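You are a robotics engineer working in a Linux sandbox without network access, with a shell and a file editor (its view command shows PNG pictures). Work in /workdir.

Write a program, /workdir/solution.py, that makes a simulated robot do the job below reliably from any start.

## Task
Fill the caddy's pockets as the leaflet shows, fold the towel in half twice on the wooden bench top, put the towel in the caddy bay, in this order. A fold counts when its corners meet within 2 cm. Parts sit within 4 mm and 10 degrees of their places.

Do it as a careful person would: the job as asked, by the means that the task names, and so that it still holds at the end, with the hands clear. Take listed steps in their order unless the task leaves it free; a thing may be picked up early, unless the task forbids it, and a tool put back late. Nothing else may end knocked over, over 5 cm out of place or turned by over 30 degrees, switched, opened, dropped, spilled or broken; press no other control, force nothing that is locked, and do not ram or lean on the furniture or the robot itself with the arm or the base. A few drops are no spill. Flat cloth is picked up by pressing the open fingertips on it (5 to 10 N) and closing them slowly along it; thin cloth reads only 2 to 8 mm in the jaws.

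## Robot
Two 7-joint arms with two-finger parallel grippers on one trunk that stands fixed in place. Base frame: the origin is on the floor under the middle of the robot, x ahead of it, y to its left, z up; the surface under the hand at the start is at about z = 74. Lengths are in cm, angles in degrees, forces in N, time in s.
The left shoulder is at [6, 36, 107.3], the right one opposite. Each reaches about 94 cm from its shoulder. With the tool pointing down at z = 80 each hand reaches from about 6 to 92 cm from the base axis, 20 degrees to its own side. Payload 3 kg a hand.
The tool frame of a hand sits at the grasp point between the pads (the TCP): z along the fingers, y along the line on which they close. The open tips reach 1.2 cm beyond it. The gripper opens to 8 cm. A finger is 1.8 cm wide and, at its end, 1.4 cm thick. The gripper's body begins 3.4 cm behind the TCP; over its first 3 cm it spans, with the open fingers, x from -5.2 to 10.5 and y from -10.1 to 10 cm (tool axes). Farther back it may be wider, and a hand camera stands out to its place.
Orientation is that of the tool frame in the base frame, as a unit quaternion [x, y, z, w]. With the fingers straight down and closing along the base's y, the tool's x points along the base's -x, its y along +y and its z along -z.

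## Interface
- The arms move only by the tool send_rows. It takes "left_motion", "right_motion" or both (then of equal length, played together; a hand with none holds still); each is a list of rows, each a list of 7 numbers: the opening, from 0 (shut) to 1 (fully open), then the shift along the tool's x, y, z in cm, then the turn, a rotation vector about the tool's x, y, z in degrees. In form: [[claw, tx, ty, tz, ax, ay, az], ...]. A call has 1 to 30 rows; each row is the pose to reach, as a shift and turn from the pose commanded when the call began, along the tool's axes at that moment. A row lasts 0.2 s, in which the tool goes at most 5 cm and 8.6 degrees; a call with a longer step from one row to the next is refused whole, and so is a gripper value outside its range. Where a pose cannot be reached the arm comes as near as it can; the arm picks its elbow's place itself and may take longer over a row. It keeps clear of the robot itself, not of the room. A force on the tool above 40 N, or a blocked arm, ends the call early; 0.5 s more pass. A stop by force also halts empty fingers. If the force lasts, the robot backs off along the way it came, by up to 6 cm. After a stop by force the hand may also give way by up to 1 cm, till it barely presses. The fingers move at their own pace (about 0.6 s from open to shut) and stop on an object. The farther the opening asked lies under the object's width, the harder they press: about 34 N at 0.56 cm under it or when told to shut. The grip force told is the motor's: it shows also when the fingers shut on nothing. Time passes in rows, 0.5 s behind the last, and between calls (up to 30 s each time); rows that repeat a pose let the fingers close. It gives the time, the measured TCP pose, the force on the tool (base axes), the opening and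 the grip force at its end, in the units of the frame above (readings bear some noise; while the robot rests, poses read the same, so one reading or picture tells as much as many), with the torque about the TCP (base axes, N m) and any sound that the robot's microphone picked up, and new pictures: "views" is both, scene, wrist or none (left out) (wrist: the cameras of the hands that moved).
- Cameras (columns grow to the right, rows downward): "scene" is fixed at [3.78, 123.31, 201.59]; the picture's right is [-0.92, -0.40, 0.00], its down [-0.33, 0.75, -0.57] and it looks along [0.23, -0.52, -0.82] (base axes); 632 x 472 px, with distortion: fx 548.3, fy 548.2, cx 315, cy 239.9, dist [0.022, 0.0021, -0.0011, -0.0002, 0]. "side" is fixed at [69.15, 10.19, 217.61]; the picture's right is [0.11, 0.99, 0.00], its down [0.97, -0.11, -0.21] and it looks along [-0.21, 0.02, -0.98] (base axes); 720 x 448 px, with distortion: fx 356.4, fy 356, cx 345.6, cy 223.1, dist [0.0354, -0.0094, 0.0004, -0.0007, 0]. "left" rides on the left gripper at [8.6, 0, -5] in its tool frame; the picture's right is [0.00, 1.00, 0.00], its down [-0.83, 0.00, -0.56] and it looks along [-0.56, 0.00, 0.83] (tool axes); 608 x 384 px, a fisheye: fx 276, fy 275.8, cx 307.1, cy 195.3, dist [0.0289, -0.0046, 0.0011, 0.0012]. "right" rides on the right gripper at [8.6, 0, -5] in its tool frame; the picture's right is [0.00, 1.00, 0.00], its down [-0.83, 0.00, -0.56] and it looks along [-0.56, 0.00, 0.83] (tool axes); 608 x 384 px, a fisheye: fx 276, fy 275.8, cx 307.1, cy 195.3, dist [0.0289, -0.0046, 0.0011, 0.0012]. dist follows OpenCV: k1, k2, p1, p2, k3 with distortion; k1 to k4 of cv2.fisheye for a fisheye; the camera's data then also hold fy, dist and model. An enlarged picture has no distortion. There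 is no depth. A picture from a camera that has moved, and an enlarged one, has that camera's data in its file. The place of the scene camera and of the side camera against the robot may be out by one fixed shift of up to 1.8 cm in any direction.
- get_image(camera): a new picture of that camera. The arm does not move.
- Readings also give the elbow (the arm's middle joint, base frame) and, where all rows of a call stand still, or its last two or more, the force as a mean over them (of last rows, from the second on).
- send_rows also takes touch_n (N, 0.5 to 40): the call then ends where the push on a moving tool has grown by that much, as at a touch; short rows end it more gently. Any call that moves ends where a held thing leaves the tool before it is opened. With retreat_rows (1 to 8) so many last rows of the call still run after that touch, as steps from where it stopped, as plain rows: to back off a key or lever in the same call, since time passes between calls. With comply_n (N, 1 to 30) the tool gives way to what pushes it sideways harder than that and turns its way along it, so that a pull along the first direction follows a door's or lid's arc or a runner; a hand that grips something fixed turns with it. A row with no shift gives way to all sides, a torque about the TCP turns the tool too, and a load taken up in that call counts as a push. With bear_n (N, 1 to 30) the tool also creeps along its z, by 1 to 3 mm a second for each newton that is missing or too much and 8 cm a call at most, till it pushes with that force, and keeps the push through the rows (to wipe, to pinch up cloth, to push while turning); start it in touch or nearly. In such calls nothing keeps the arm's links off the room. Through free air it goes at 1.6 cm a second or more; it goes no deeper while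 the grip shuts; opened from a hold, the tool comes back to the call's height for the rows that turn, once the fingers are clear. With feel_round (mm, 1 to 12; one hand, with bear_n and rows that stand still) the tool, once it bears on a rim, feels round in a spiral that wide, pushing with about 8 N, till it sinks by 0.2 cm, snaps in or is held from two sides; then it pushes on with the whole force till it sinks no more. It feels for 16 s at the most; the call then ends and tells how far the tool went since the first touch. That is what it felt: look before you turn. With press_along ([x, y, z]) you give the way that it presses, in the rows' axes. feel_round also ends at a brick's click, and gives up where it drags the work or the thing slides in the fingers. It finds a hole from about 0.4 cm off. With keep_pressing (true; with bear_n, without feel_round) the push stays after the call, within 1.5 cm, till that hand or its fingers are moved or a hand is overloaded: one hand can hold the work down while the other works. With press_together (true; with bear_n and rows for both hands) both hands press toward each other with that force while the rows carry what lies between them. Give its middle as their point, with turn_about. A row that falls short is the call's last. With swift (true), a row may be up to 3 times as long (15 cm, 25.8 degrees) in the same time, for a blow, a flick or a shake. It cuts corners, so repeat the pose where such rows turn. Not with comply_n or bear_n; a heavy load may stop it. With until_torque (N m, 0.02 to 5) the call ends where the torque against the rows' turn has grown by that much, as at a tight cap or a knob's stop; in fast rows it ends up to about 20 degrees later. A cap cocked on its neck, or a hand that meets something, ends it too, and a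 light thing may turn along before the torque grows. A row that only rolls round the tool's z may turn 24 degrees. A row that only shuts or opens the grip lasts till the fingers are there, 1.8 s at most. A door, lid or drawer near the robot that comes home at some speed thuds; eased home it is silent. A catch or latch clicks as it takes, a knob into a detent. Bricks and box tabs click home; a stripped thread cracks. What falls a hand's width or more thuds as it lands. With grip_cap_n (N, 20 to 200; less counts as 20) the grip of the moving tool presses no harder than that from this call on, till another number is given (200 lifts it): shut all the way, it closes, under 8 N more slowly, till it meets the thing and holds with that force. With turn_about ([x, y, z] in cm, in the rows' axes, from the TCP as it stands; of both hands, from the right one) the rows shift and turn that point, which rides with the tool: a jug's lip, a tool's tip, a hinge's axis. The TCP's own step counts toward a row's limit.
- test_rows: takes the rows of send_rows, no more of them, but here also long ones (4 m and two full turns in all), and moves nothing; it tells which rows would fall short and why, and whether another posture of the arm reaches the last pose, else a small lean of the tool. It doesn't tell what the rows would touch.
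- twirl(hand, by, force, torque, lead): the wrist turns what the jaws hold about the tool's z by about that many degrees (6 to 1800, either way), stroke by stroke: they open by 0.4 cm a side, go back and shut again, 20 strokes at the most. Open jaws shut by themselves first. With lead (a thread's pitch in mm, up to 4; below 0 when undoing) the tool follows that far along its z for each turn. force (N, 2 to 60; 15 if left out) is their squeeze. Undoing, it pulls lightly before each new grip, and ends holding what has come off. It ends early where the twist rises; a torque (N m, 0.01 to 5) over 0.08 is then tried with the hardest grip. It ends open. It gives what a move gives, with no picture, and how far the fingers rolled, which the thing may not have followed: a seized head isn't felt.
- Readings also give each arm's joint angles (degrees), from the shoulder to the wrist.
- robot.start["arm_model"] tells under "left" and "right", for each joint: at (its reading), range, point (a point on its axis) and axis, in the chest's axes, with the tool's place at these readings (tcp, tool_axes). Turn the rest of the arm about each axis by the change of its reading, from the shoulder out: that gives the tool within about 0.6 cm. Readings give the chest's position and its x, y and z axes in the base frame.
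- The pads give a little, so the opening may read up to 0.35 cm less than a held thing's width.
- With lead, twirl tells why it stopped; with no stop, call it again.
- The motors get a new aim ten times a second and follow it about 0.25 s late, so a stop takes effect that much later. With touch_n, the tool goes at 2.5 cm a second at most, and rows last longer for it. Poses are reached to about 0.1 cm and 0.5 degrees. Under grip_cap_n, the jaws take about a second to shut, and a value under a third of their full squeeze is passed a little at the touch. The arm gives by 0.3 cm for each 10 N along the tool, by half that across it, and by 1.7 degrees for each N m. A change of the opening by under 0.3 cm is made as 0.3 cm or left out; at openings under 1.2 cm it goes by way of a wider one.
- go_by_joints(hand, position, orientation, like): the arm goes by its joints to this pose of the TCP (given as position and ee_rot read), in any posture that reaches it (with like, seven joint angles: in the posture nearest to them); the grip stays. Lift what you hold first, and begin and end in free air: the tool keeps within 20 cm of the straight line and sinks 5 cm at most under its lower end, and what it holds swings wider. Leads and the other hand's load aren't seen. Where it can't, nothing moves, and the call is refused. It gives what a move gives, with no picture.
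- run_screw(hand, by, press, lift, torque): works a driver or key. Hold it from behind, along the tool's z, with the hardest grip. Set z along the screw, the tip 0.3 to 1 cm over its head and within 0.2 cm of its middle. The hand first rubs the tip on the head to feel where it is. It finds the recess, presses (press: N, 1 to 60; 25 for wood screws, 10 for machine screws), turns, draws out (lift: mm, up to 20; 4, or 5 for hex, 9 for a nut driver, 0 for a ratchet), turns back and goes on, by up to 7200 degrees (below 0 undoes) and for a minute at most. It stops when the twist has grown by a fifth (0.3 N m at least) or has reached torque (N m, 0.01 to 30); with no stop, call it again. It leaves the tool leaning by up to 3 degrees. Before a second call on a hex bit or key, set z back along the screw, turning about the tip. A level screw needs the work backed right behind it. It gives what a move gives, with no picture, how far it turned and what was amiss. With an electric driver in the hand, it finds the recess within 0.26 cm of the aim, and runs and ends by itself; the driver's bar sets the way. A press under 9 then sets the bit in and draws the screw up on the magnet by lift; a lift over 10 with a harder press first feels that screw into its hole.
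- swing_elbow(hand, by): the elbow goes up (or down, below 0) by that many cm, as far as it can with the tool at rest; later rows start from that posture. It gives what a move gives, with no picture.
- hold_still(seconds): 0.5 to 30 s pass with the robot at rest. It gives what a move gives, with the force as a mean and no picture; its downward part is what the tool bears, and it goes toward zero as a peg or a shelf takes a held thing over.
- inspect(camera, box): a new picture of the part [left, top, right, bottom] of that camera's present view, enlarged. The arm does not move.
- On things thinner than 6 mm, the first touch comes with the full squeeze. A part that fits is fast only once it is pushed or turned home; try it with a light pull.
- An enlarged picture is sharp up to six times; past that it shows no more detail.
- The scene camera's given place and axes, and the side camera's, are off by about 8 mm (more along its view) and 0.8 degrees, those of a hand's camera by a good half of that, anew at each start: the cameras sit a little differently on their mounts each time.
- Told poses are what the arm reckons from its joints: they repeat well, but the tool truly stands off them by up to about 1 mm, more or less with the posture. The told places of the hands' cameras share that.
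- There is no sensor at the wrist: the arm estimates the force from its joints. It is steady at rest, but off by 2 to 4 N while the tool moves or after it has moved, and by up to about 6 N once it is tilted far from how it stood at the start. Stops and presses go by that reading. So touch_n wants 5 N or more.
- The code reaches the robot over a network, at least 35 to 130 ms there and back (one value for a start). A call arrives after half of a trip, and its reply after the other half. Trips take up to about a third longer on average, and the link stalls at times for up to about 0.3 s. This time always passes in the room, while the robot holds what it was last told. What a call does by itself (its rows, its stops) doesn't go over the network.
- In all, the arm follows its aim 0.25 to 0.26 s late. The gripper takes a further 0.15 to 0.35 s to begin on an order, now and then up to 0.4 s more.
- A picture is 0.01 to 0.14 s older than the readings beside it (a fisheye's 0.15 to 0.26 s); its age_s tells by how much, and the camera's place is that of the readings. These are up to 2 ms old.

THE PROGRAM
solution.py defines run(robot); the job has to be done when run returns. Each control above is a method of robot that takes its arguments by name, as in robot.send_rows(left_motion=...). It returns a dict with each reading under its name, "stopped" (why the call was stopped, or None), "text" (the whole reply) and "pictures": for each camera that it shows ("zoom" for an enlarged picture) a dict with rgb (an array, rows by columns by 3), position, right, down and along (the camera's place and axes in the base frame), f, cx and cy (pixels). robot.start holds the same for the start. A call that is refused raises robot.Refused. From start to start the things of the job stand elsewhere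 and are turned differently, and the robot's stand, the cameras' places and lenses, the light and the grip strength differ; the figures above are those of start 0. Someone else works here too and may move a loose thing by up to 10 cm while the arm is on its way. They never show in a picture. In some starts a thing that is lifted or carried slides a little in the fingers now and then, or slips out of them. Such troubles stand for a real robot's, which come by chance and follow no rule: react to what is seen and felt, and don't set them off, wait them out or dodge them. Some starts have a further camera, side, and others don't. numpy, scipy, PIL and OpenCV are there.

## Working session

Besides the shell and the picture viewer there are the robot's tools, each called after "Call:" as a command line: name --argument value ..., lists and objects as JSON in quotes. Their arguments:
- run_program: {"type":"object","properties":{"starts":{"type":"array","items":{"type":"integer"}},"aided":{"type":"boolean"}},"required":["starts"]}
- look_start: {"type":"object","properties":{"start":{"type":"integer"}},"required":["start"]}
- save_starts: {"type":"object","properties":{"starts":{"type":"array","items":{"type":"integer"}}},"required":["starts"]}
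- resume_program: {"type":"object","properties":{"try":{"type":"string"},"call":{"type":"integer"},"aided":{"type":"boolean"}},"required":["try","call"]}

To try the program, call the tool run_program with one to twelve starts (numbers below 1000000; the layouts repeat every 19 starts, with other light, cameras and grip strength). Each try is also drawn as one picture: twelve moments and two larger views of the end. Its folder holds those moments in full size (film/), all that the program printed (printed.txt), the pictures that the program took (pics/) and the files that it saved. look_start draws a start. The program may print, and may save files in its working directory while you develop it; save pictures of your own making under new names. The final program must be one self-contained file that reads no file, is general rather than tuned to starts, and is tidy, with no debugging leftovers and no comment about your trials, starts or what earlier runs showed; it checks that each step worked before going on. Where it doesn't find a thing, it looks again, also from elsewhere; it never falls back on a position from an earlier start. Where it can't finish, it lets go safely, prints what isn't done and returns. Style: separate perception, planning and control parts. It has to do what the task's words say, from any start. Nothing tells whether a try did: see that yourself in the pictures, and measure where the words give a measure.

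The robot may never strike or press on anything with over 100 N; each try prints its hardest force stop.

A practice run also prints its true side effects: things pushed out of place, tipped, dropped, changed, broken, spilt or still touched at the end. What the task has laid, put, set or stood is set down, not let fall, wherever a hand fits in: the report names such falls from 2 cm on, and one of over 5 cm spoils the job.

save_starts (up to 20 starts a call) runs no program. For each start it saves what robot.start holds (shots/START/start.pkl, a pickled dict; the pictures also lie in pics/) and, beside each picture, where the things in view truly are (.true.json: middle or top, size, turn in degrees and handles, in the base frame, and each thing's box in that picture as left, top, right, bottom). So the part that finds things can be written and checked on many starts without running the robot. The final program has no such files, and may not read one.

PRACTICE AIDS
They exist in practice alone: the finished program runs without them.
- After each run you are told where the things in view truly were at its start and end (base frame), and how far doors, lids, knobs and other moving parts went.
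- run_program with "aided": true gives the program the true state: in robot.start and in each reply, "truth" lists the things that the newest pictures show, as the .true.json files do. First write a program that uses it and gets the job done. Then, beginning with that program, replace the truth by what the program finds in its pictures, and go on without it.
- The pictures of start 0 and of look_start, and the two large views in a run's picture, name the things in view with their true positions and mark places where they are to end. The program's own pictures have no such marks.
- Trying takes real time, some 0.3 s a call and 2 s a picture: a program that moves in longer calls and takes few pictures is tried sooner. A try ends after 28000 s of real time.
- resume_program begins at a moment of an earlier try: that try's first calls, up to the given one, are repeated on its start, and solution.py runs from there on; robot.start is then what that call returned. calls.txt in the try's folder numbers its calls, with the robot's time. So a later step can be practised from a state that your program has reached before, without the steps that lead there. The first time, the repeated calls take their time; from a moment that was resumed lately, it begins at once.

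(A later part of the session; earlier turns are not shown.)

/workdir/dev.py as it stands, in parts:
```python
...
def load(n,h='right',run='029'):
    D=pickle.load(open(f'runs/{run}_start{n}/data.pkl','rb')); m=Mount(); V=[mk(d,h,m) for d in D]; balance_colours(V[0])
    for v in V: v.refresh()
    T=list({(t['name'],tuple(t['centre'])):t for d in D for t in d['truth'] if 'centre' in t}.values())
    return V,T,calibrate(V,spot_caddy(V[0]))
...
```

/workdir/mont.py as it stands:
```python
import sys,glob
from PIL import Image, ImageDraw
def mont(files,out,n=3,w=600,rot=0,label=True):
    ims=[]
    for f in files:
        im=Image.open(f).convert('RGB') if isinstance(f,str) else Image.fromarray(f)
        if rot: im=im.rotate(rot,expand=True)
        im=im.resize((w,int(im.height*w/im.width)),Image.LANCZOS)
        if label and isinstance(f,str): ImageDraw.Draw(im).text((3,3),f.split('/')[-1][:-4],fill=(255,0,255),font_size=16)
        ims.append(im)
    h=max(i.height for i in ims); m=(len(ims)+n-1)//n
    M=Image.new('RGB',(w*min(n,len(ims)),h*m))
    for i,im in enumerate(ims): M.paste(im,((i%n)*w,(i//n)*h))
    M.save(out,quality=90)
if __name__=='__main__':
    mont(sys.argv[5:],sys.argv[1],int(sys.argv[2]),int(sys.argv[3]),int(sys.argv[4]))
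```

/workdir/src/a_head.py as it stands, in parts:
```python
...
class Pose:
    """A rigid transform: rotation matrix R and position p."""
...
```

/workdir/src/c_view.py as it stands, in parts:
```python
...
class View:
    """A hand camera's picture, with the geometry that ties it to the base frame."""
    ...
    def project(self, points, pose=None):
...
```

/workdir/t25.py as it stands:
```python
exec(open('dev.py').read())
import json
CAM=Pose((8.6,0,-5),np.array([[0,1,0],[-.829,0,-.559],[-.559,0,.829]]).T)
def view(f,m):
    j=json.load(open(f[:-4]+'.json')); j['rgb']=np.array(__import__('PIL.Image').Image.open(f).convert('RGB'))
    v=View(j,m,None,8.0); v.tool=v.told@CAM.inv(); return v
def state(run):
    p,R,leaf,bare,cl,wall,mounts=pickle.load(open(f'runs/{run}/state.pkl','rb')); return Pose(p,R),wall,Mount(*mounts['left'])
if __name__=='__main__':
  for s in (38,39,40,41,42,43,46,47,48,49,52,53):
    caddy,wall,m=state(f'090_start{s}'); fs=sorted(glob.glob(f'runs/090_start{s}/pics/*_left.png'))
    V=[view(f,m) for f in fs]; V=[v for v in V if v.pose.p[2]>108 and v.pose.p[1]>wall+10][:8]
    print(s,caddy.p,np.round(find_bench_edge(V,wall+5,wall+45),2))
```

```bash
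cd /workdir && sed -n 2425,2445p runs/094_start63/solution.py; grep -n "closeups(" runs/094_start63/solution.py; cat > t32.py <<'E'
import pickle,numpy as np,glob
from mont import mont
ims=[]
for s,c in ((63,0),(64,0),(69,0),(70,0)):
    for k in range(3):
        d=pickle.load(open(f'runs/094_start{s}/c_p{c}_{k}.pkl','rb'))
        print(type(d),[type(x) for x in d] if not isinstance(d,dict) else d.keys())
        break
    break
E
python t32.py; grep -h "^\[.*@" runs/094_start{63,64,69,70}/log.txt | cut -c1-260 | head -30
```

```text
    f = Cloth(arms, scene); f.note_caddy(scene.caddy); arms.wall = f.wall; f.edges = [30.42]
    return f
def variant():
    n = int(open('/workdir/variant.txt').read()); open('/workdir/variant.txt', 'w').write(str(n + 1)); return n
def closeups(cloth, tag, target, views):
    for i, (yaw, slant, dist) in enumerate(views):
        v = cloth.view_from(target, yaw, slant, dist)
        pickle.dump((v.raw, v.told.p, v.told.R, v.tool.p, v.tool.R, v.width if hasattr(v, 'width') else v.opening, target, TOWEL(cloth.arms)), open(f'c_{tag}_{i}.pkl', 'wb'))
def run(robot):
    arms = Arms(robot); cloth = quick_scene(arms); cloth.cap = 640
    s, f = Spreading(cloth), Folding(cloth)
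    n = int(os.getcwd().split('start')[-1])
    try:
        for cycle in range(4):
            cloth.cap = 640; f.taut = (n + cycle) % 3 > 0
            pinches = s.run(); LOG('SPREAD', arms.reply['time_s'], 'taut', f.taut); cloth.cap = 1e9
            ok = f.fold_lengthwise(pinches); cloth.put_down()
            strip = f.measure(22, Y, 0.15)
            if not (ok and strip and strip.size[1] < 17): continue
            for _ in range(3):
                ok = f.fold_across(strip); cloth.put_down()
2429:def closeups(cloth, tag, target, views):
2450:            closeups(cloth, f'p{cycle}', packet.spot(-1, -1), [(-60, 10, 22), (-160, 50, 26), (-100, 55, 26)])
<class 'tuple'> [<class 'numpy.ndarray'>, <class 'numpy.ndarray'>, <class 'numpy.ndarray'>, <class 'numpy.ndarray'>, <class 'numpy.ndarray'>, <class 'float'>, <class 'numpy.ndarray'>, <class 'numpy.ndarray'>]
[577] @ sheet [43.03 45.3 ] h90 size [39.03 14.13] notch [0.91 0.1  0.74 0.19] area 541 | pairs 0.6 0.8 max 39.7 [37.1, 25.7] [[0.0, 0.0, 0.1], [-0.5, -0.3, 0.3], [-0.6, 39.4, 0.3], [0.1, 39.0, 0.1]]
[813] @ sheet [45.35 55.86] h1 size [19.88 13.75] notch [0.26 0.23 0.36 0.83] area 271 | pairs 0.5 1.0 max 1.0 [35.4, 61.9] [[0.0, 0.0, 0.6], [-0.3, 0.4, 0.8], [0.3, 0.6, 0.1], [-0.2, -0.2, 0.5]]
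[883] @ sheet [37.56 57.87] h-0 size [19.67 13.81] notch [0.15 0.55 0.3  0.54] area 269 | pairs 0.6 1.3 max 1.5 [28.2, 64.0] [[0.0, 0.0, -0.6], [-0.3, 0.4, -0.3], [0.8, 0.7, -1.2], [-0.1, -0.2, -0.8]]
[926] @ sheet [38.21 57.37] h-0 size [20.31 13.97] notch [0.39 0.28 0.68 0.59] area 282 | pairs 0.6 1.1 max 1.1 [28.8, 63.5] [[0.0, 0.0, 0.4], [-0.3, 0.5, 0.6], [0.4, 0.7, -0.2], [-0.2, -0.1, 0.3]]
[1077] @ sheet [49.2  13.79] h0 size [19.64 13.9 ] notch [0.31 0.22 0.33 0.48] area 273 | pairs 0.3 1.1 max 1.3 [58.9, 7.4] [[0.0, 0.0, 1.4], [0.1, -0.2, 1.6], [-0.6, -0.9, 0.7], [-0.1, -0.1, 1.3]]
[1518] @ sheet [42.97 45.02] h90 size [39.6  13.88] notch [1.21 0.21 0.79 0.09] area 540 | pairs 0.4 1.0 max 38.9 [36.7, 64.7] [[0.0, 0.0, 0.3], [-0.2, -0.3, 0.4], [0.6, -38.9, 2.1], [0.4, -38.6, 1.2]]
[1671] @ sheet [45.63 55.23] h3 size [19.93 13.62] notch [0.48 0.23 0.45 0.57] area 271 | pairs 0.6 0.7 max 2.2 [35.8, 61.3] [[0.0, 0.0, 0.3], [0.4, 0.5, 0.2], [0.0, -0.3, 2.2], [0.1, -0.3, 1.5]]
[1734] @ sheet [37.19 57.7 ] h-1 size [20.17 14.22] notch [0.15 1.12 0.57 0.66] area 279 | pairs 0.5 0.7 max 2.0 [28.3, 64.2] [[0.0, 0.0, -0.9], [0.4, 0.3, -0.8], [-0.5, 0.0, 1.0], [-0.5, -0.4, 0.4]]
[1772] @ sheet [38.02 57.41] h-0 size [20.37 14.02] notch [0.32 0.47 0.45 0.68] area 284 | pairs 0.6 0.8 max 2.3 [28.8, 63.9] [[0.0, 0.0, -0.1], [0.5, 0.4, -0.1], [0.0, -0.3, 2.0], [-0.1, -0.4, 1.2]]
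[1897] @ sheet [48.8 13.3] h0 size [19.6 13.8] notch [0.36 0.35 0.09 0.43] area 276 | pairs 0.6 0.7 max 2.5 [58.2, 6.4] [[0.0, 0.0, 1.1], [-0.4, -0.3, 0.8], [-0.1, 1.1, 2.8], [0.1, 0.9, 2.2]]
[1107] @ sheet [42.79 45.29] h91 size [39.19 14.08] notch [1.3  1.   0.77 0.32] area 533 | pairs 1.0 0.4 max 39.6 [37.2, 25.4] [[0.0, 0.0, 0.1], [0.5, 0.8, 0.3], [-1.0, 39.6, 0.2], [-0.7, 39.3, 0.1]]
[1263] @ sheet [45.26 56.16] h4 size [19.86 13.54] notch [0.57 0.52 0.41 0.53] area 269 | pairs 1.0 1.0 max 1.0 [34.8, 61.9] [[0.0, 0.0, 0.6], [1.0, -0.2, 0.8], [0.8, 0.3, 0.5], [0.3, -0.6, 0.4]]
[1325] @ sheet [37.59 57.7 ] h0 size [20.02 13.8 ] notch [0.95 1.16 0.45 0.63] area 275 | pairs 1.3 1.0 max 1.3 [28.1, 64.2] [[0.0, 0.0, -0.6], [0.7, -0.3, 0.5], [0.6, 0.2, -0.4], [0.1, -0.7, -0.6]]
[1478] @ sheet [49.62 13.84] h-1 size [20.12 13.71] notch [0.56 0.37 0.84 0.63] area 272 | pairs 1.5 1.3 max 1.5 [59.5, 7.1] [[0.0, 0.0, 1.4], [-1.5, 0.3, 1.5], [-1.2, -0.4, 1.2], [-0.1, 0.3, 1.2]]
[1172] @ sheet [43.11 45.91] h90 size [39.37 13.77] notch [0.86 0.27 0.77 0.13] area 531 | pairs 0.1 0.8 max 39.4 [36.6, 26.2] [[0.0, 0.0, 0.2], [0.0, -0.1, 0.1], [0.5, 39.3, 0.1], [0.0, 38.7, 0.1]]
[1316] @ sheet [45.84 55.81] h5 size [19.81 13.84] notch [0.56 0.29 0.72 0.56] area 273 | pairs 1.1 0.7 max 1.1 [35.9, 61.9] [[0.0, 0.0, 0.8], [-0.5, -1.0, 0.8], [-0.1, -1.0, 0.6], [0.0, -0.5, 0.1]]
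[1379] @ sheet [37.64 57.49] h-2 size [19.7  14.09] notch [0.8  0.39 0.4  0.79] area 272 | pairs 1.2 0.8 max 1.2 [28.4, 64.7] [[0.0, 0.0, -0.1], [-0.6, -1.0, -0.3], [-0.1, -1.0, -0.3], [0.3, -0.6, -0.8]]
[1501] @ sheet [49.37 14.07] h-1 size [19.63 13.84] notch [0.37 0.24 0.58 0.68] area 273 | pairs 1.1 1.0 max 1.4 [58.7, 6.9] [[0.0, 0.0, 1.3], [0.7, 0.9, 1.4], [0.4, 0.7, 1.3], [-0.1, 0.0, 0.7]]
```

```bash
cd /workdir && cat > t32.py <<'E'
exec(open('t25.py').read().split("if __name__")[0])
from mont import mont
ims=[]
for s,c in ((63,0),(64,0),(69,0),(73,1)):
    caddy,wall,m=state(f'094_start{s}')
    for k in range(3):
        raw,p,R,tp,tR,w,target,C=pickle.load(open(f'runs/094_start{s}/c_p{c}_{k}.pkl','rb'))
        j=json.load(open(sorted(glob.glob(f'runs/094_start{s}/pics/*_left.json'))[-1])); j.update(rgb=raw,position=p,right=R[:,0],down=R[:,1],along=R[:,2])
        v=View(j,m,Pose(tp,tR),w); uv=v.project(target); x,y=uv.astype(int)
        im=cv2.resize(np.ascontiguousarray(raw[max(y-50,0):y+50,x-66:x+66]),None,fx=4,fy=4,interpolation=cv2.INTER_CUBIC)
        for i,cc in enumerate(C):
            q=(v.project(cc)-(x-66,max(y-50,0)))*4+2; cv2.circle(im,tuple(int(a) for a in q),2,(0,255,0),-1)
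        ims.append(im[::-1,::-1].copy())
mont(ims,'v/m.png',3,528)
E
python t32.py
```

```text
(no output)
```

View /workdir/v/m.png

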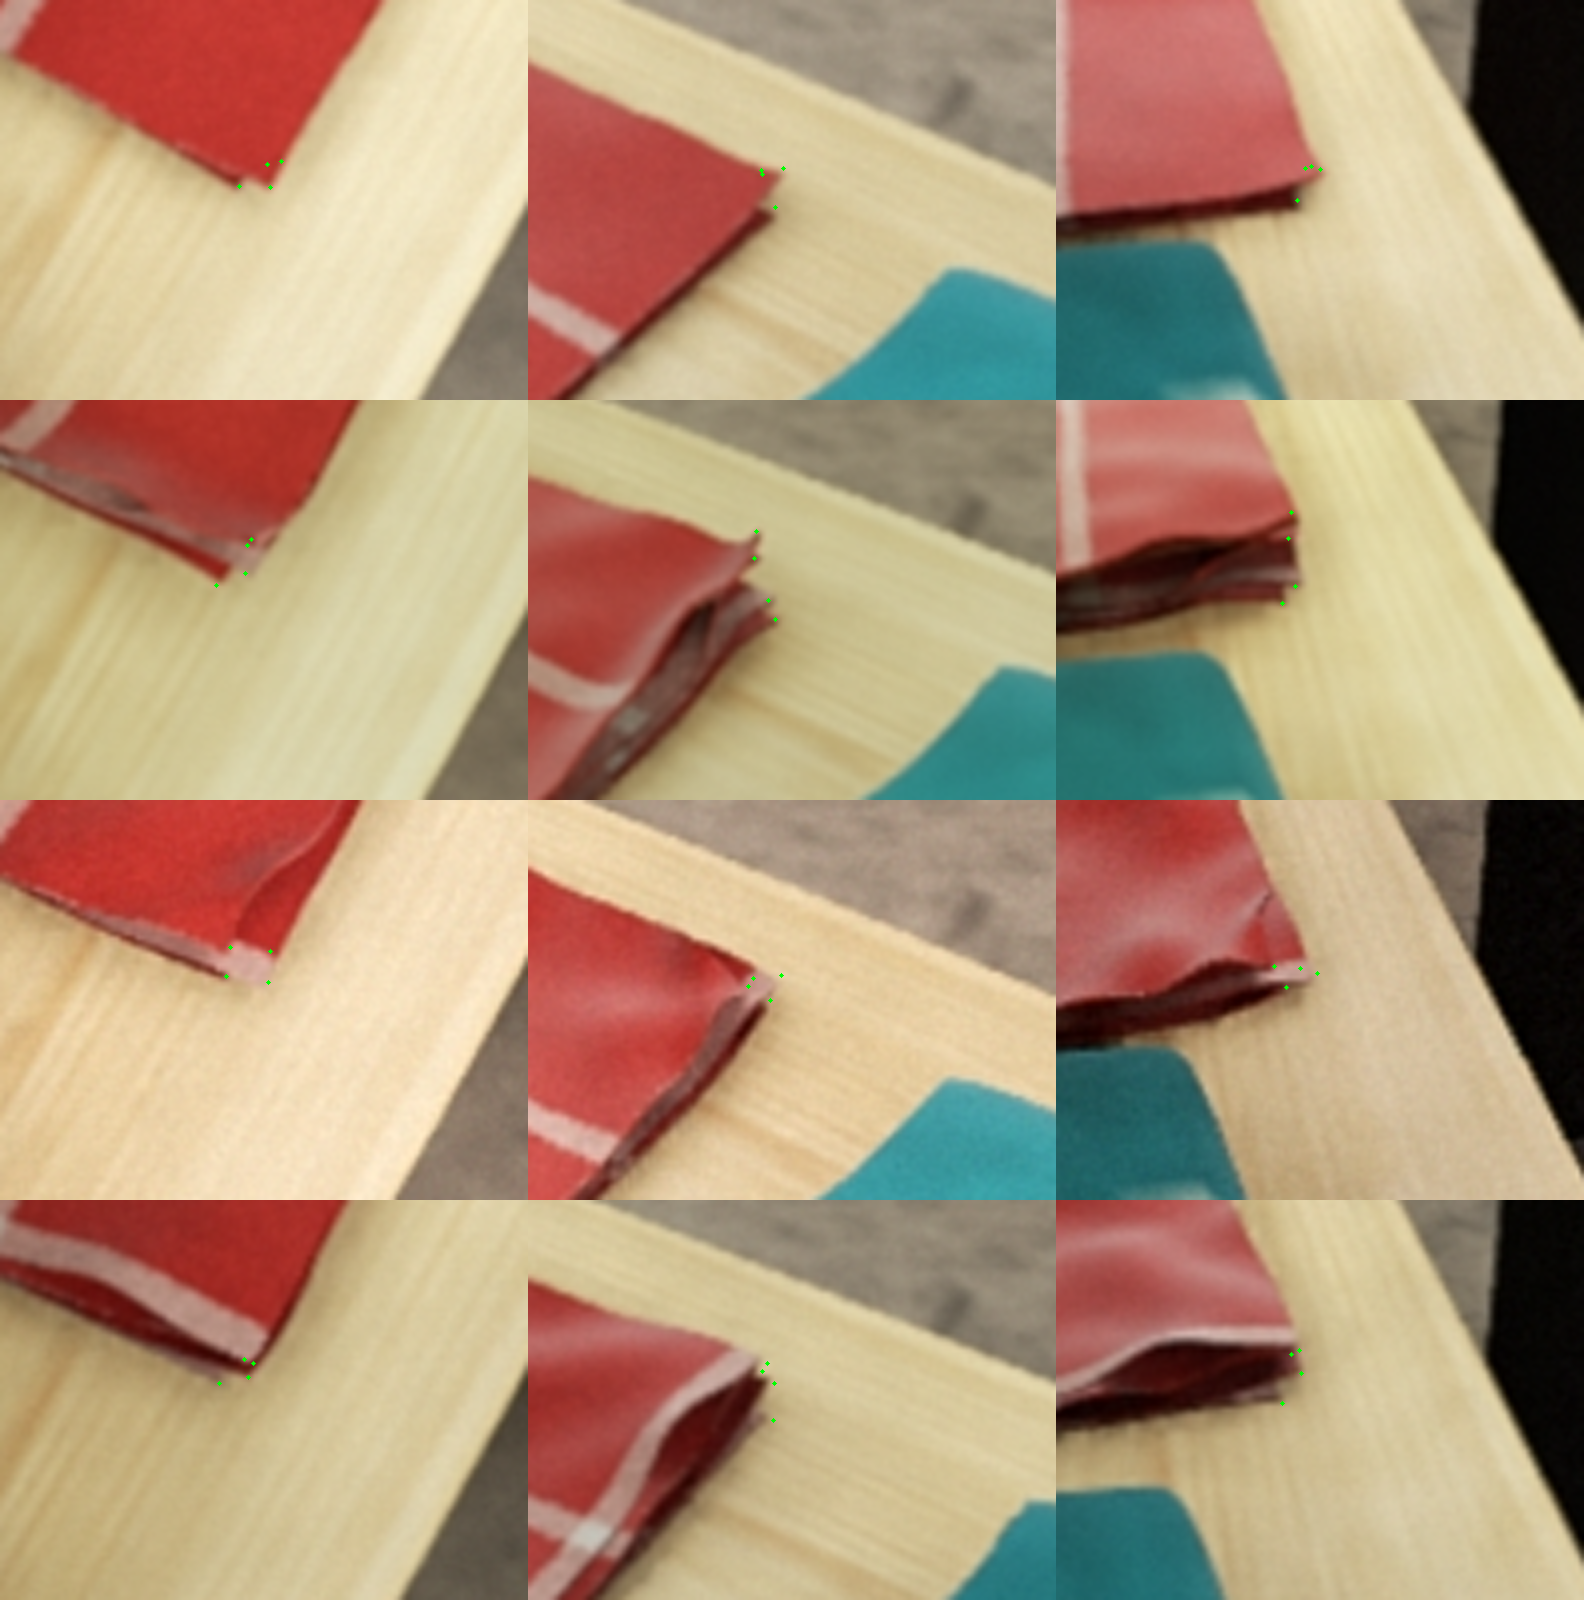

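```bash
cd /workdir && ls runs/100_start62/film runs/100_start72/film; grep -v "^\[[0-9]*\] #\|tips" runs/100_start62/log.txt | cut -c1-220 | sed -n 12,34p; grep -n "" runs/100_start72/calls.txt | tail -42 | cut -c1-110
```

```text
runs/100_start62/film:
00_0s.png
01_30s.png
02_58s.png
03_83s.png
04_111s.png
05_142s.png
06_169s.png
07_220s.png
08_277s.png
09_348s.png
10_435s.png
11_513s.png

runs/100_start72/film:
00_0s.png
01_20s.png
02_49s.png
03_67s.png
04_88s.png
05_105s.png
06_134s.png
07_161s.png
08_201s.png
09_242s.png
10_307s.png
11_358s.png
[565] SPREAD 202.1
[565] @ flat [[34.2, 66.5, 74.1], [61.5, 64.4, 74.1], [60.6, 26.4, 74.6], [33.0, 27.4, 74.1]]
[598] sweep left [47.46 64.4 ] yaw -92 lean 0 w0.24 right [46.15 28.8 ] yaw 88 lean 0 w0.24
[644] @ sheet [42.96 44.82] h89 size [39.33 13.73] notch [1.26 0.86 0.84 0.13] area 522 | pairs 1.1 1.2 max 39.6 [36.5, 63.8] [[0.0, 0.0, 0.3], [0.5, 1.0, 0.3], [0.3, -38.4, 0.1], [1.5, -38.6, 0.3]]
[674] sweep left [49.73 44.75] yaw -1 lean 0 w0.28
[700] clamped 0.4
[771] @ sheet [45.94 54.11] h5 size [22.16 14.8 ] notch [0.56 2.45 1.8  2.51] area 292 | pairs 7.7 2.6 max 12.3 [46.0, 57.3] [[0.0, 0.0, 1.0], [-7.4, 2.0, 0.1], [-12.0, 2.6, 0.1], [-9.6, 3.5, 0.2]]
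[771] REDO
[775] caddy [0.01 0.11 0.  ] 0.71
[783] round 303.8 None 0
[801] sweep left [34.37 59.47] yaw -120 lean 2 w0.44
[888] took right 0.24 length 37.3 [0.9, -7.5, 7.0]
[985] took left 0.24 length 34.9 [1.2, 0.1, -1.3]
[1090] took right 0.28 length 35.5 [-3.2, 8.7, 1.5]
[1279] took left 0.32 length 35.0 [0.6, 0.1, -0.0]
[1344] stretched [(39.2, 0.4), (40.4, 1.5), (41.6, 3.4)] 13 0.32 0.28
[1398] choice [(55.1,60.3 a80 s4/5), (59.7,59.0 a102 s30/4)]
[1443] sweep left [55.07 60.39] yaw -154 lean 2 w0.44
[1480] stretched [(35.7, 0.3), (36.9, 0.9), (38.1, 2.8)] 4 0.24 0.28
[1522] STUCK time cap
129:129 262.7 s send_rows
130:130 263.7 s send_rows
131:131 267.6 s send_rows
132:132 267.7 s get_image
133:133 271.1 s send_rows
134:134 271.1 s get_image
135:135 275.0 s send_rows
136:136 277.0 s send_rows
137:137 279.2 s send_rows
138:138 280.5 s send_rows
139:139 281.9 s send_rows
140:140 285.0 s send_rows
141:141 285.1 s get_image
142:142 288.4 s send_rows
143:143 288.5 s get_image
144:144 292.2 s send_rows
145:145 292.2 s get_image
146:146 296.6 s send_rows
147:147 297.7 s send_rows
148:148 299.1 s send_rows
149:149 301.9 s send_rows
150:150 303.4 s send_rows
151:151 307.4 s send_rows
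152:152 307.4 s get_image
153:153 310.8 s send_rows
154:154 310.8 s get_image
155:155 316.9 s send_rows
156:156 322.6 s send_rows
157:157 324.6 s send_rows
158:158 328.8 s send_rows
159:159 333.3 s send_rows
160:160 337.3 s send_rows
161:161 341.2 s send_rows
162:162 345.8 s send_rows
163:163 348.6 s send_rows
164:164 349.5 s send_rows
165:165 353.5 s send_rows
166:166 353.5 s get_image
167:167 354.9 s send_rows
168:168 354.9 s get_image
169:169 358.3 s send_rows
170:170 358.3 s get_image
```

```bash
cd /workdir && python lg.py 100 a 70 | cut -c1-200 | head -70; ls runs/100_start70/o*.png | wc -l
```

```text
== 70 #0 48.2 [[55.4,40.7,74.1],[54.8,53.3,75.1],[52.4,50.8,74.1],[38.9,32.9,74.1]] area 295 [(39.3,33.0 a94 s8/12),(60.3,39.5 a68 s5/5),(61.1,47.3 a122 s4/8),(55.5,52.7 a107 s8/2)]

 48.2 None 0 #1 51.4 [[55.4,40.7,74.1],[54.8,53.3,75.1],[52.4,50.8,74.1],[38.9,32.9,74.1]] area 348 [(39.0,33.0 a89 s10/14),(55.8,35.6 a128 s7/3),(64.3,40.6 a77 s8/4),(63.6,48.1 a118 s4/5),(57.7,51.5 

   56.9 stopped in row 8 (left hand): the force on the tool passed its limit at 40 N (the readings are from after the l [41.02 34.9 75.37] F[-1.1 0.2 2.] w2.73 [[2.04,0.36] L 39,32 y-45 w0.23 #2 72.9 
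#3 75.3 [array([42.95, 18.65,103.83])] [[46.4,17.2,113.0],[46.3,11.5,102.3],[41.0,22.9,120.6],[44.5,18.4,145.3]]
#4 77.2 [array([48.96, 19.49,103.57])] [[46.0,17.9,112.9],[48.5,12.8,102.3],[39.4,21.5,120.5],[44.6,18.4,145.2]]
#5 79.5 [array([40.75, 16.26,104.12])] [[46.2,17.2,112.9],[46.1,11.6,102.3],[41.0,23.1,120.6],[44.6,18.4,145.2]]
T[0.54] #6 87.5 [array([47.73, 9.35,103.73])] [[46.0,17.8,112.9],[48.2,12.6,102.3],[39.6,21.7,120.5],[44.6,18.4,145.2]]
Rair 0.0 length 43.2 [1.9,-1.5,2.6] #7 100.1 [array([49.46, 21.1 ,104.31])] [[45.8,18.4,113.0],[50.7,15.2,102.4],[38.7,18.9,120.9],[45.0,18.5,145.6]]
#8 102.5 [array([50.75, 21.59,104.42])] [[45.1,18.2,112.7],[51.3,18.0,102.2],[38.8,16.3,120.6],[44.9,18.5,145.3]]
#9 104.2 [array([51.28, 19.63,104.24])] [[45.5,18.3,112.7],[50.7,15.3,102.2],[38.5,18.7,120.7],[44.9,18.5,145.3]]
#10 106.5 [array([47.44, 21.51,103.57])] [[45.5,18.4,112.7],[51.0,16.0,102.2],[38.5,18.1,120.7],[45.0,18.5,145.3]]
T[0.54] #11 114.4 [array([51. , 16.02,103.98])] [[45.1,18.6,112.7],[51.0,15.7,102.2],[38.4,18.0,120.7],[45.0,18.5,145.3]]
Rair 0.2 length 42.3 [1.7,0.1,-0.6] SPAN 44.0 #12 139.7 [[39.4,29.7,74.1],[58.1,16.5,79.6],[40.8,49.4,74.1],[57.6,59.7,76.3]] area 563 [(39.4,29.3 a89 s13/11),(60.7,60.9 a61 s37/22),(41.0,49.4 a89 s22
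choice [] #13 143.1 [[39.4,29.7,74.1],[58.1,16.5,79.6],[40.8,49.4,74.1],[57.6,59.7,76.3]] area 544 [(60.7,60.6 a68 s36/22),(41.0,49.5 a89 s22/10)]
L 60,60 y-36 w0.35 SPAN 43.8 #14 169.6 [[42.4,34.9,74.2],[37.6,16.8,80.1],[43.3,50.1,74.1],[36.0,62.1,74.1]] area 411 [(33.8,11.6 a9 s35/11),(42.2,34.5 a98 s5/4),(43.3,50.0 a89 s7/4),(35.5,62.2 a57 s6
choice [] #15 182.6 [[42.4,34.9,74.2],[37.8,17.8,74.7],[43.3,50.1,74.1],[36.0,62.1,74.1]] area 399 [(37.7,15.5 a56 s3/5),(41.9,34.8 a109 s5/4),(43.1,49.9 a93 s7/4),(35.6,62.2 a56 s6/14)]

 182.6 None 0 #16 184.7 [[42.4,34.9,74.2],[37.8,17.8,74.7],[43.3,50.1,74.1],[36.0,62.1,74.1]] area 329 [(29.3,29.7 a64 s15/2),(41.9,34.6 a111 s4/4),(42.9,49.7 a98 s7/4)]
L 42,49 y-80 w0.47 #17 203.4 [array([39.06, 17.19,119.66]),array([45.19, 19.5 ,121.15])] [[43.0,9.0,118.7],[41.5,12.8,115.8],[44.5,17.6,145.3],[46.8,20.9,133.2]]
#18 207.1 [array([38.82, 17.11,102.49])] [[43.2,9.2,103.1],[41.7,12.9,100.2],[44.7,17.9,129.6],[47.0,21.1,117.5]]
#19 209.0 [array([39.48, 18.97,101.4])] [[43.2,9.3,103.0],[41.7,13.0,100.2],[44.7,17.9,129.6],[47.0,21.1,117.5]]
#20 211.2 [array([39.12, 15.01,102.8])] [[43.3,9.4,103.0],[41.7,13.0,100.2],[44.7,17.9,129.6],[47.0,21.2,117.5]]
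T[0.65] #21 218.1 [array([40.81, 13.7 ,102.42])] [[43.3,9.0,106.8],[41.1,13.4,100.1],[44.7,17.9,129.6],[47.0,21.1,117.5]]
Rair 0.2 length 28.7 [2.2,-0.2,-0.8] #22 233.8 [array([45.19, 19.04,107.14])] [[49.8,21.4,122.0],[43.7,17.5,144.6],[41.7,14.4,116.3],[48.0,26.1,104.7]]
#23 236.4 [array([45.72, 18.85,103.16])] [[49.8,21.4,118.8],[43.8,17.5,141.5],[41.6,14.5,113.1],[48.1,26.2,101.5]]
#24 238.3 [array([42.76, 20.61,103.34])] [[49.8,21.3,118.8],[43.7,17.5,141.5],[41.6,14.3,113.1],[48.1,26.1,101.5]]
#25 240.6 [array([48.97, 19.15,102.81])] [[49.7,21.3,118.8],[43.7,17.5,141.5],[41.5,14.4,113.1],[48.1,26.2,101.5]]
T[0.25] #26 247.9 [array([48.05, 26.6 ,103.24])] [[49.9,21.7,118.8],[43.7,17.5,141.5],[42.2,14.1,113.0],[48.4,27.3,101.5]]
Lair 0.2 length 40.5 [1.6,0.1,-1.1] SPAN 45.9 #27 275.8 [[39.6,28.0,74.1],[58.1,14.2,79.8],[46.6,44.4,75.1],[60.8,59.2,74.1]] area 537 [(39.8,27.6 a94 s16/7),(60.7,58.9 a76 s4/12),(46.9,44.9 a110 s11/
choice [] #28 279.9 [[39.6,28.0,74.1],[58.2,14.2,79.8],[46.6,44.4,75.1],[60.8,59.2,74.1]] area 380 [(60.9,59.1 a78 s4/12)]
L 60,59 y3 w0.2 SPAN 45.7 
  STUCK time cap 
29
```

```bash
cd /workdir && cat > t33.py <<'E'
import re,glob,numpy as np,sys
for run in sys.argv[1:]:
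  for f in sorted(glob.glob(f'runs/{run}_start*/log.txt')):
    C=None;P=None
    for l in open(f):
        l=re.sub(r'^\[\d+\] ','',l)
        if l.startswith('@ flat'): C=np.array(eval(l[7:])); P=None
        elif l.startswith('sweep') and l.count('yaw')==2 and C is not None:
            P=[np.array([float(v) for v in m.split()]) for m in re.findall(r'\[(.*?)\]',l)]; W=re.findall(r' w([\d.]+)',l); L=re.findall(r'lean (\d+)',l)
        elif l.startswith('@ sheet') and P is not None:
            R=np.array(eval(l[l.rindex('[['):]))
            out=[]
            for k,(n,fa,o) in enumerate(((0,1,3),(3,2,0))):
                al=C[o,:2]-C[n,:2]; al/=np.linalg.norm(al); inw=np.array([al[1],-al[0]]); inw*=np.sign(inw[0])
                d=(P[k]-C[n,:2]); e=R[n]-R[fa]
                out.append(f'{"LR"[k]} mid {d@inw:.2f} in {d@al:.1f} side {np.linalg.norm(C[fa]-C[n]):.1f} w{W[k]:4} l{L[k]} err x{e[0]:+.1f} y{e[1]:+.1f}')
            print(f[5:16],f'len {np.linalg.norm(C[0]-C[3]):.1f}',' | '.join(out)); P=None;C=None
E
python t33.py 100
```

```text
100_start57 len 39.2 L mid 12.77 in 1.9 side 27.5 w0.38 l0 err x+2.9 y+0.6 | R mid 13.42 in 2.0 side 27.2 w0.35 l0 err x-0.4 y+1.1
100_start59 len 39.1 L mid 13.13 in 2.6 side 26.5 w0.53 l0 err x+1.4 y+1.5 | R mid 13.02 in 1.6 side 26.5 w0.53 l0 err x+0.0 y+1.5
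100_start62 len 39.1 L mid 13.32 in 1.7 side 27.4 w0.24 l0 err x-0.5 y-1.0 | R mid 13.10 in 1.8 side 27.6 w0.24 l0 err x+1.2 y-0.2
100_start64 len 39.6 L mid 13.11 in 2.0 side 24.0 w0.26 l0 err x-0.3 y+0.4 | R mid 12.89 in 1.6 side 27.8 w0.26 l0 err x+2.6 y-0.1
100_start65 len 39.6 L mid 12.83 in 2.8 side 25.4 w0.48 l0 err x-0.4 y+1.5 | R mid 13.13 in 2.2 side 26.5 w0.51 l0 err x-0.4 y+0.9
100_start66 len 39.5 L mid 13.28 in 2.7 side 26.9 w0.46 l0 err x-0.8 y+0.4 | R mid 13.01 in 1.5 side 25.1 w0.38 l17 err x-0.8 y+0.5
100_start67 len 38.6 L mid 13.33 in 1.3 side 27.3 w0.31 l0 err x+0.2 y-2.2 | R mid 13.10 in 1.9 side 27.6 w0.45 l0 err x+3.1 y-1.8
100_start67 len 38.9 L mid 13.38 in 1.3 side 27.1 w0.31 l0 err x+0.2 y-0.8 | R mid 13.28 in 2.0 side 26.4 w0.34 l0 err x+1.0 y+0.0
100_start69 len 39.5 L mid 13.56 in 2.2 side 27.1 w0.25 l0 err x-0.3 y-0.1 | R mid 13.41 in 1.9 side 27.5 w0.25 l0 err x-0.4 y+0.5
100_start72 len 39.4 L mid 13.48 in 2.4 side 27.5 w0.3  l0 err x-0.1 y-0.2 | R mid 13.58 in 2.1 side 27.5 w0.3  l0 err x-0.1 y+0.3
100_start73 len 38.9 L mid 12.86 in 1.5 side 26.5 w0.27 l0 err x+0.4 y-0.1 | R mid 13.55 in 2.4 side 27.6 w0.39 l0 err x-0.7 y+0.8
100_start74 len 39.3 L mid 13.09 in 1.8 side 24.2 w0.42 l0 err x-1.1 y+0.5 | R mid 13.11 in 2.1 side 26.1 w0.29 l0 err x-0.3 y+0.0
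```

```bash
cd /workdir && cat > t34.py <<'E'
import re,glob,numpy as np,sys
for run in sys.argv[1:]:
  for f in sorted(glob.glob(f'runs/{run}_start*/log.txt')):
    last=None;sw=None;cl=None;taut=''
    for l in open(f):
        l=re.sub(r'^\[\d+\] ','',l)
        if l.startswith('SPREAD'): taut=l.split()[-1][0]
        if l.startswith('sweep'): sw=l
        elif l.startswith('clamped'): cl=l.split()[1]; w1=re.findall(r' w([\d.]+)',sw)
        elif l.startswith('@ sheet'):
            m=re.search(r'size (\[.*?\]) notch (\[.*?\]) area \d+ \| (pairs.*?) \[.*?\] (.*)',l)
            if cl: print(f[5:16],taut,last.group(1),last.group(3)[:13],w1,cl,'->',m.group(1),m.group(3),m.group(4).replace(' ','')); cl=None
            last=m
E
python t34.py 094 100; grep -h -A12 "^\[[0-9]*\] SPREAD" runs/094_start*/log.txt | grep "SPREAD\|h[89][0-9] size" | cut -c1-230 | sed 's/notch.*|//'
```

```text
094_start63 F [39.03 14.13] pairs 0.6 0.8 ['0.42'] 0.42 -> [19.88 13.75] pairs 0.5 1.0 max 1.0 [[0.0,0.0,0.6],[-0.3,0.4,0.8],[0.3,0.6,0.1],[-0.2,-0.2,0.5]]
094_start64 T [39.6  13.88] pairs 0.4 1.0 ['0.52'] 0.42 -> [19.93 13.62] pairs 0.6 0.7 max 2.2 [[0.0,0.0,0.3],[0.4,0.5,0.2],[0.0,-0.3,2.2],[0.1,-0.3,1.5]]
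094_start69 F [39.19 14.08] pairs 1.0 0.4 ['0.44'] 0.44 -> [19.86 13.54] pairs 1.0 1.0 max 1.0 [[0.0,0.0,0.6],[1.0,-0.2,0.8],[0.8,0.3,0.5],[0.3,-0.6,0.4]]
094_start70 T [39.37 13.77] pairs 0.1 0.8 ['0.45'] 0.4 -> [19.81 13.84] pairs 1.1 0.7 max 1.1 [[0.0,0.0,0.8],[-0.5,-1.0,0.8],[-0.1,-1.0,0.6],[0.0,-0.5,0.1]]
094_start71 T [39.22 13.66] pairs 0.6 0.6 ['0.49'] 0.41 -> [19.7  13.46] pairs 0.5 1.4 max 1.4 [[0.0,0.0,0.8],[0.3,0.4,0.7],[0.6,0.4,0.5],[0.1,-0.8,0.9]]
094_start73 T [39.16 13.66] pairs 0.8 1.5 ['0.31'] 0.43 -> [19.71 13.59] pairs 0.7 1.2 max 1.7 [[0.0,0.0,1.0],[0.2,0.0,1.7],[0.6,0.4,0.1],[0.1,-0.7,0.1]]
094_start73 T [39.8  13.84] pairs 2.8 2.6 ['0.31'] 0.43 -> [19.87 13.62] pairs 0.2 0.8 max 1.3 [[0.0,0.0,1.2],[0.2,0.0,1.1],[0.0,0.2,0.7],[0.5,0.5,0.1]]
094_start75 F [39.63 14.15] pairs 1.4 0.8 ['0.34'] 0.38 -> [20.05 13.78] pairs 1.4 1.0 max 1.7 [[0.0,0.0,0.1],[0.9,0.2,1.1],[0.7,-0.2,0.1],[0.3,-1.1,0.1]]
100_start57 1 [38.94 13.65] pairs 3.0 1.2 ['0.19'] 0.35 -> [19.87 14.07] pairs 1.2 3.6 max 3.6 [[0.0,0.0,0.4],[-0.8,0.7,0.9],[-0.8,-1.8,0.6],[1.4,1.1,0.7]]
100_start59 1 [39.66 13.58] pairs 2.1 2.0 ['0.5'] 0.42 -> [20.27 13.72] pairs 0.9 2.4 max 2.4 [[0.0,0.0,0.1],[0.2,-0.1,1.0],[-1.0,-1.0,0.8],[1.1,-0.8,1.9]]
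100_start62 2 [39.33 13.73] pairs 1.1 1.2 ['0.28'] 0.4 -> [22.16 14.8 ] pairs 7.7 2.6 max 12.3 [[0.0,0.0,1.0],[-7.4,2.0,0.1],[-12.0,2.6,0.1],[-9.6,3.5,0.2]]
100_start64 2 [39.5  13.79] pairs 0.5 2.6 ['0.29'] 0.4 -> [19.98 13.87] pairs 0.2 1.7 max 1.7 [[0.0,0.0,0.1],[-0.2,-0.1,0.2],[-0.9,0.6,0.3],[-0.6,-1.0,0.7]]
100_start65 2 [39.36 13.56] pairs 1.6 1.2 ['0.51'] 0.48 -> [19.72 13.38] pairs 0.9 1.0 max 1.5 [[0.0,0.0,0.1],[0.1,-0.9,0.3],[-0.8,-0.1,0.6],[-0.2,0.0,1.4]]
100_start66 2 [39.   13.96] pairs 1.0 1.0 ['0.3'] 0.46 -> [19.52 14.79] pairs 0.9 2.2 max 2.6 [[0.0,0.0,0.1],[0.2,-0.9,0.3],[-0.2,-0.3,0.6],[0.9,1.6,0.2]]
100_start67 3 [39.35 13.6 ] pairs 0.9 1.0 ['0.48'] 0.42 -> [19.86 13.6 ] pairs 0.3 0.5 max 0.9 [[0.0,0.0,0.1],[-0.2,0.0,0.3],[-0.8,0.1,0.5],[-0.3,0.0,0.6]]
100_start69 1 [39.41 13.91] pairs 0.3 0.6 ['0.46'] 0.47 -> [19.82 13.72] pairs 0.7 0.7 max 1.1 [[0.0,0.0,0.5],[-0.3,-0.6,0.5],[-0.6,-0.1,0.8],[-0.1,0.4,0.8]]
100_start72 1 [38.99 13.99] pairs 0.2 0.4 ['0.27'] 0.68 -> [19.73 13.86] pairs 0.4 1.4 max 1.7 [[0.0,0.0,0.8],[-0.2,-0.3,0.7],[-1.2,-1.2,0.6],[0.0,-0.5,1.0]]
100_start73 1 [39.34 13.52] pairs 1.1 1.1 ['0.31'] 0.43 -> [19.82 13.79] pairs 0.7 0.6 max 1.2 [[0.0,0.0,0.1],[0.1,-0.4,0.7],[-0.5,-0.1,1.1],[-0.1,0.4,1.2]]
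100_start74 2 [39.39 14.11] pairs 1.7 0.8 ['0.35'] 0.45 -> [19.86 13.57] pairs 2.2 1.3 max 2.2 [[0.0,0.0,0.5],[-0.6,-2.0,1.3],[-0.9,-0.6,0.8],[-0.5,0.0,1.9]]
[448] SPREAD 133.3 taut False
[577] @ sheet [43.03 45.3 ] h90 size [39.03 14.13]  pairs 0.6 0.8 max 39.7 [37.1, 25.7] [[0.0, 0.0, 0.1], [-0.5, -0.3, 0.3], [-0.6, 39.4, 0.3], [0.1, 39.0, 0.1]]
[1434] SPREAD 400.1 taut True
[1518] @ sheet [42.97 45.02] h90 size [39.6  13.88]  pairs 0.4 1.0 max 38.9 [36.7, 64.7] [[0.0, 0.0, 0.3], [-0.2, -0.3, 0.4], [0.6, -38.9, 2.1], [0.4, -38.6, 1.2]]
[1007] SPREAD 262.5 taut False
[1107] @ sheet [42.79 45.29] h91 size [39.19 14.08]  pairs 1.0 0.4 max 39.6 [37.2, 25.4] [[0.0, 0.0, 0.1], [0.5, 0.8, 0.3], [-1.0, 39.6, 0.2], [-0.7, 39.3, 0.1]]
[1062] SPREAD 286.0 taut True
[1172] @ sheet [43.11 45.91] h90 size [39.37 13.77]  pairs 0.1 0.8 max 39.4 [36.6, 26.2] [[0.0, 0.0, 0.2], [0.0, -0.1, 0.1], [0.5, 39.3, 0.1], [0.0, 38.7, 0.1]]
[397] SPREAD 117.3 taut True
[460] @ sheet [48.12 33.27] h93 size [38.81 21.93]  pairs 14.7 18.4 max 41.8 [52.9, 14.4] [[0.0, 0.0, 0.5], [-14.7, -1.0, 0.2], [-16.9, 37.9, 0.1], [1.5, 37.5, 0.3]]
[471] SPREAD 151.4 taut False
[541] @ sheet [46.09 33.24] h94 size [38.81 22.06]  pairs 14.9 18.7 max 41.5 [50.9, 14.3] [[0.0, 0.0, 0.4], [-14.9, -0.7, 0.2], [-17.5, 37.6, 0.1], [1.2, 37.6, 0.3]]
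[878] SPREAD 288.5 taut True
[1007] @ sheet [43.55 36.4 ] h89 size [39.22 13.66]  pairs 0.6 0.6 max 38.9 [37.3, 16.8] [[0.0, 0.0, 0.1], [-0.5, 0.3, 0.1], [0.0, 38.9, 0.4], [0.4, 38.5, 0.1]]
[463] SPREAD 124.6 taut True
[611] @ sheet [43.07 45.65] h90 size [39.16 13.66]  pairs 0.8 1.5 max 39.5 [36.6, 25.9] [[0.0, 0.0, 0.1], [-0.1, 0.2, 0.9], [0.1, 39.5, 1.7], [0.9, 38.4, 1.1]]
[2123] SPREAD 640.5 taut True
[2214] @ sheet [43.24 44.9 ] h90 size [39.8  13.84]  pairs 2.8 2.6 max 40.3 [39.5, 24.9] [[0.0, 0.0, 0.1], [-1.9, 1.8, 1.2], [-2.5, 40.2, 0.1], [-1.9, 38.0, 1.4]]
[1435] SPREAD 369.3 taut False
[1526] @ sheet [42.62 45.18] h90 size [39.63 14.15]  pairs 1.4 0.8 max 39.9 [36.7, 25.2] [[0.0, 0.0, 0.1], [-0.5, 1.2, 0.6], [-0.5, 39.9, 0.8], [0.0, 39.3, 0.5]]
```

```bash
cd /workdir && cat > t35.py <<'E'
import re,glob,numpy as np,sys
for run in sys.argv[1:]:
  for f in sorted(glob.glob(f'runs/{run}_start*/log.txt')):
    last=None;sw=None;cl=None;C=None
    for l in open(f):
        l=re.sub(r'^\[\d+\] ','',l)
        if l.startswith('#') and 'area' in l and '[[' in l: C=np.array(eval(l[l.index('[['):l.index(']]')+2])); n=l.split()[0]
        if l.startswith('sweep'): sw=l
        elif l.startswith('clamped'):
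            cl=l.split()[1]; w1=re.findall(r' w([\d.]+)',sw); P=np.array([float(v) for v in re.findall(r'\[(.*?)\]',sw)[0].split()])
            o=np.argsort(C[:,1]); R,Lf=C[o[:2],:2].mean(0),C[o[2:],:2].mean(0); al=(Lf-R)/np.linalg.norm(Lf-R); d=P-(R+Lf)/2
            s=f'{f[5:16]} {n} along {d@al:+.2f} across {d@[al[1],-al[0]]:.2f} w1 {w1[0]} clamp {cl}'
        elif l.startswith('@ sheet'):
            m=re.search(r'size (\[.*?\]) notch (\[.*?\]) area \d+ \| (pairs.*?) \[.*?\] (.*)',l)
            if cl: print(s,last.group(1),'->',m.group(3)); cl=None
            last=m
E
python t35.py 094 100 | sort -k8
```

```text
100_start57 #12 along +0.40 across 12.59 w1 0.19 clamp 0.35 [38.94 13.65] -> pairs 1.2 3.6 max 3.6
100_start72 #12 along +0.15 across 13.59 w1 0.27 clamp 0.68 [38.99 13.99] -> pairs 0.4 1.4 max 1.7
100_start62 #16 along -0.26 across 12.65 w1 0.28 clamp 0.4 [39.33 13.73] -> pairs 7.7 2.6 max 12.3
100_start64 #24 along +0.09 across 12.86 w1 0.29 clamp 0.4 [39.5  13.79] -> pairs 0.2 1.7 max 1.7
100_start66 #17 along +0.04 across 12.80 w1 0.3 clamp 0.46 [39.   13.96] -> pairs 0.9 2.2 max 2.6
094_start73 #8 along +0.37 across 12.97 w1 0.31 clamp 0.43 [39.16 13.66] -> pairs 0.7 1.2 max 1.7
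100_start73 #10 along +0.46 across 12.91 w1 0.31 clamp 0.43 [39.34 13.52] -> pairs 0.7 0.6 max 1.2
094_start73 #35 along -0.40 across 12.13 w1 0.31 clamp 0.43 [39.8  13.84] -> pairs 0.2 0.8 max 1.3
094_start75 #34 along -0.16 across 13.15 w1 0.34 clamp 0.38 [39.63 14.15] -> pairs 1.4 1.0 max 1.7
100_start74 #13 along +0.42 across 12.89 w1 0.35 clamp 0.45 [39.39 14.11] -> pairs 2.2 1.3 max 2.2
094_start63 #10 along +0.03 across 13.15 w1 0.42 clamp 0.42 [39.03 14.13] -> pairs 0.5 1.0 max 1.0
094_start69 #18 along -0.33 across 12.83 w1 0.44 clamp 0.44 [39.19 14.08] -> pairs 1.0 1.0 max 1.0
094_start70 #23 along +0.29 across 13.17 w1 0.45 clamp 0.4 [39.37 13.77] -> pairs 1.1 0.7 max 1.1
100_start69 #10 along +0.20 across 13.29 w1 0.46 clamp 0.47 [39.41 13.91] -> pairs 0.7 0.7 max 1.1
100_start67 #29 along +0.10 across 12.80 w1 0.48 clamp 0.42 [39.35 13.6 ] -> pairs 0.3 0.5 max 0.9
094_start71 #16 along +0.25 across 12.99 w1 0.49 clamp 0.41 [39.22 13.66] -> pairs 0.5 1.4 max 1.4
100_start59 #15 along +0.21 across 13.09 w1 0.5 clamp 0.42 [39.66 13.58] -> pairs 0.9 2.4 max 2.4
100_start65 #17 along +0.43 across 13.16 w1 0.51 clamp 0.48 [39.36 13.56] -> pairs 0.9 1.0 max 1.5
094_start64 #29 along -0.39 across 12.90 w1 0.52 clamp 0.42 [39.6  13.88] -> pairs 0.6 0.7 max 2.2
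```

```bash
cd /workdir && cat t28.py; cat dev.py; head -5 runs/100_start72/calls.txt; ls runs/100_start72/pics | head -8; cat runs/100_start72/pics/$(ls runs/100_start72/pics | grep json | tail -1)
```

```text
exec(open('t25.py').read().split("if __name__")[0])
import sys
def surveys(run,s):
    caddy,wall,m=state(f'{run}_start{s}'); fs=sorted(glob.glob(f'runs/{run}_start{s}/pics/*_left.png'))
    V=[view(f,m) for f in fs][9:]; i=0
    isa=lambda a: a.pose.p[2]>112 and abs(a.pose.R[0,2]-.31)<.05
    isb=lambda b: b.pose.p[2]>112 and abs(b.pose.R[1,2]+.31)<.05
    while i<len(V):
        if i+1<len(V) and isa(V[i]) and isb(V[i+1]): yield V[i:i+2],caddy,wall; i+=2
        else:
            if isb(V[i]): yield V[i:i+1],caddy,wall
            i+=1
if __name__=='__main__':
  for s in (65,71,63):
    for V,caddy,wall in surveys('094',s):
        o=find_towel(V,caddy); e=near_edge(o)
        if e and e.is_flat and len(V)==2:
            u=-e.along; n=np.cross(e.along,Z)
            for v in V:
                P=e.left.tip+np.arange(0,40,.2)[:,None,None]*u+np.arange(2,9,.5)[:,None]*n
                c=sample(v.rgb,v.project(P)); q=(c[...,1]/c[...,0]).mean(1)
                pk=[i for i in range(3,195) if q[i]==q[max(i-6,0):i+7].max() and q[i]>.45]
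                P=e.left.tip+np.arange(0,28,.2)[:,None,None]*n+np.arange(8,16,.5)[:,None]*u
                c=sample(v.rgb,v.project(P)); q2=(c[...,1]/c[...,0]).mean(1)
                pk2=[i for i in range(3,125) if q2[i]==q2[max(i-6,0):i+7].max() and q2[i]>.45]
                print(s,round(e.shortfall,1),np.array(pk)*.2,q[pk],np.median(q).round(2),np.array(pk2)*.2, q[pk[0]-5:pk[0]+6])
import glob
for f in sorted(glob.glob('/workdir/src/*.py')): exec(compile(open(f).read(),f,'exec'))
from mont import mont
KN={'spare servo':SERVO,'grease pot':POT,'fuse case':FUSES,'spare motor':MOTOR,'purple cell':CELL,'battery pack':BATTERY}
def mk(d,h,m): return View(d['pictures'][h],m,Pose(d[h+'_position'],Rotation.from_quat(d[h+'_ee_rot']).as_matrix()),d[h+'_width'])
def draw(v,items,k=1,col=(0,255,255)):
    im=cv2.resize(v.raw,None,fx=k,fy=k,interpolation=cv2.INTER_CUBIC)
    for solids,pose in items:
        for s in solids:
            o=outline(s,pose,v,.15)
            if o is not None:
                for u in o[1]: cv2.circle(im,tuple(np.round((u+.5)*k-.5).astype(int)),0,col,-1)
    return im
def load(n,h='right',run='029'):
    D=pickle.load(open(f'runs/{run}_start{n}/data.pkl','rb')); m=Mount(); V=[mk(d,h,m) for d in D]; balance_colours(V[0])
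    for v in V: v.refresh()
    T=list({(t['name'],tuple(t['centre'])):t for d in D for t in d['truth'] if 'centre' in t}.values())
    return V,T,calibrate(V,spot_caddy(V[0]))
NS=(19,20,21,22,23,24,25,27,28,29,31,33)
def compare(parts,T):
    o=[]
    for p in parts:
        c=p.pose((p.kind.corners.min(0)+p.kind.corners.max(0))/2); t=min((t for t in T if KN.get(t['name']) is p.kind),key=lambda t:np.linalg.norm(c-t['centre']))
        o.append(f"{p.kind.name[:4]} e{np.linalg.norm(c-t['centre']):.2f} q{p.quality:.2f}"+(f" T{p.tilt:.0f}/{t['tilt']}" if t['tilt'] or p.tilt>1 else '')+(f" y{wrap(heading(p.pose.R[:,0])-t['yaw']):.0f}" if not p.kind.round else ''))
    return '; '.join(o)
def load_scene(n):
    V,T,caddy=load(n); sc=Scene(caddy,find_board(V,caddy),find_leaflet(V,caddy)); return V,T,sc
NK={k.name:k for k in KN.values()}
def saved_scene(n):
    c,b,l,bare,cl,ps=pickle.load(open(f'v/p{n}.pkl','rb')); return Scene(c,b,l,bare,cl,[Part(NK[k],p,s) for k,p,s in ps])
1 2.4 s send_rows
2 3.5 s send_rows
3 3.5 s get_image
4 7.3 s send_rows
5 7.3 s get_image
000_left.json
000_left.png
000_right.json
000_right.png
000_scene.json
000_scene.png
000_side.json
000_side.png
{"position": [47.54, 25.96, 113.98], "right": [1.0, 0.0017, -0.0053], "down": [0.0032, -0.9495, 0.314], "along": [-0.0045, -0.314, -0.9494], "f": 276.0, "cx": 307.1, "cy": 195.3, "fy": 275.8, "dist": [0.0289, -0.0046, 0.0011, 0.0012], "model": "fisheye", "age_s": 0.201}
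```

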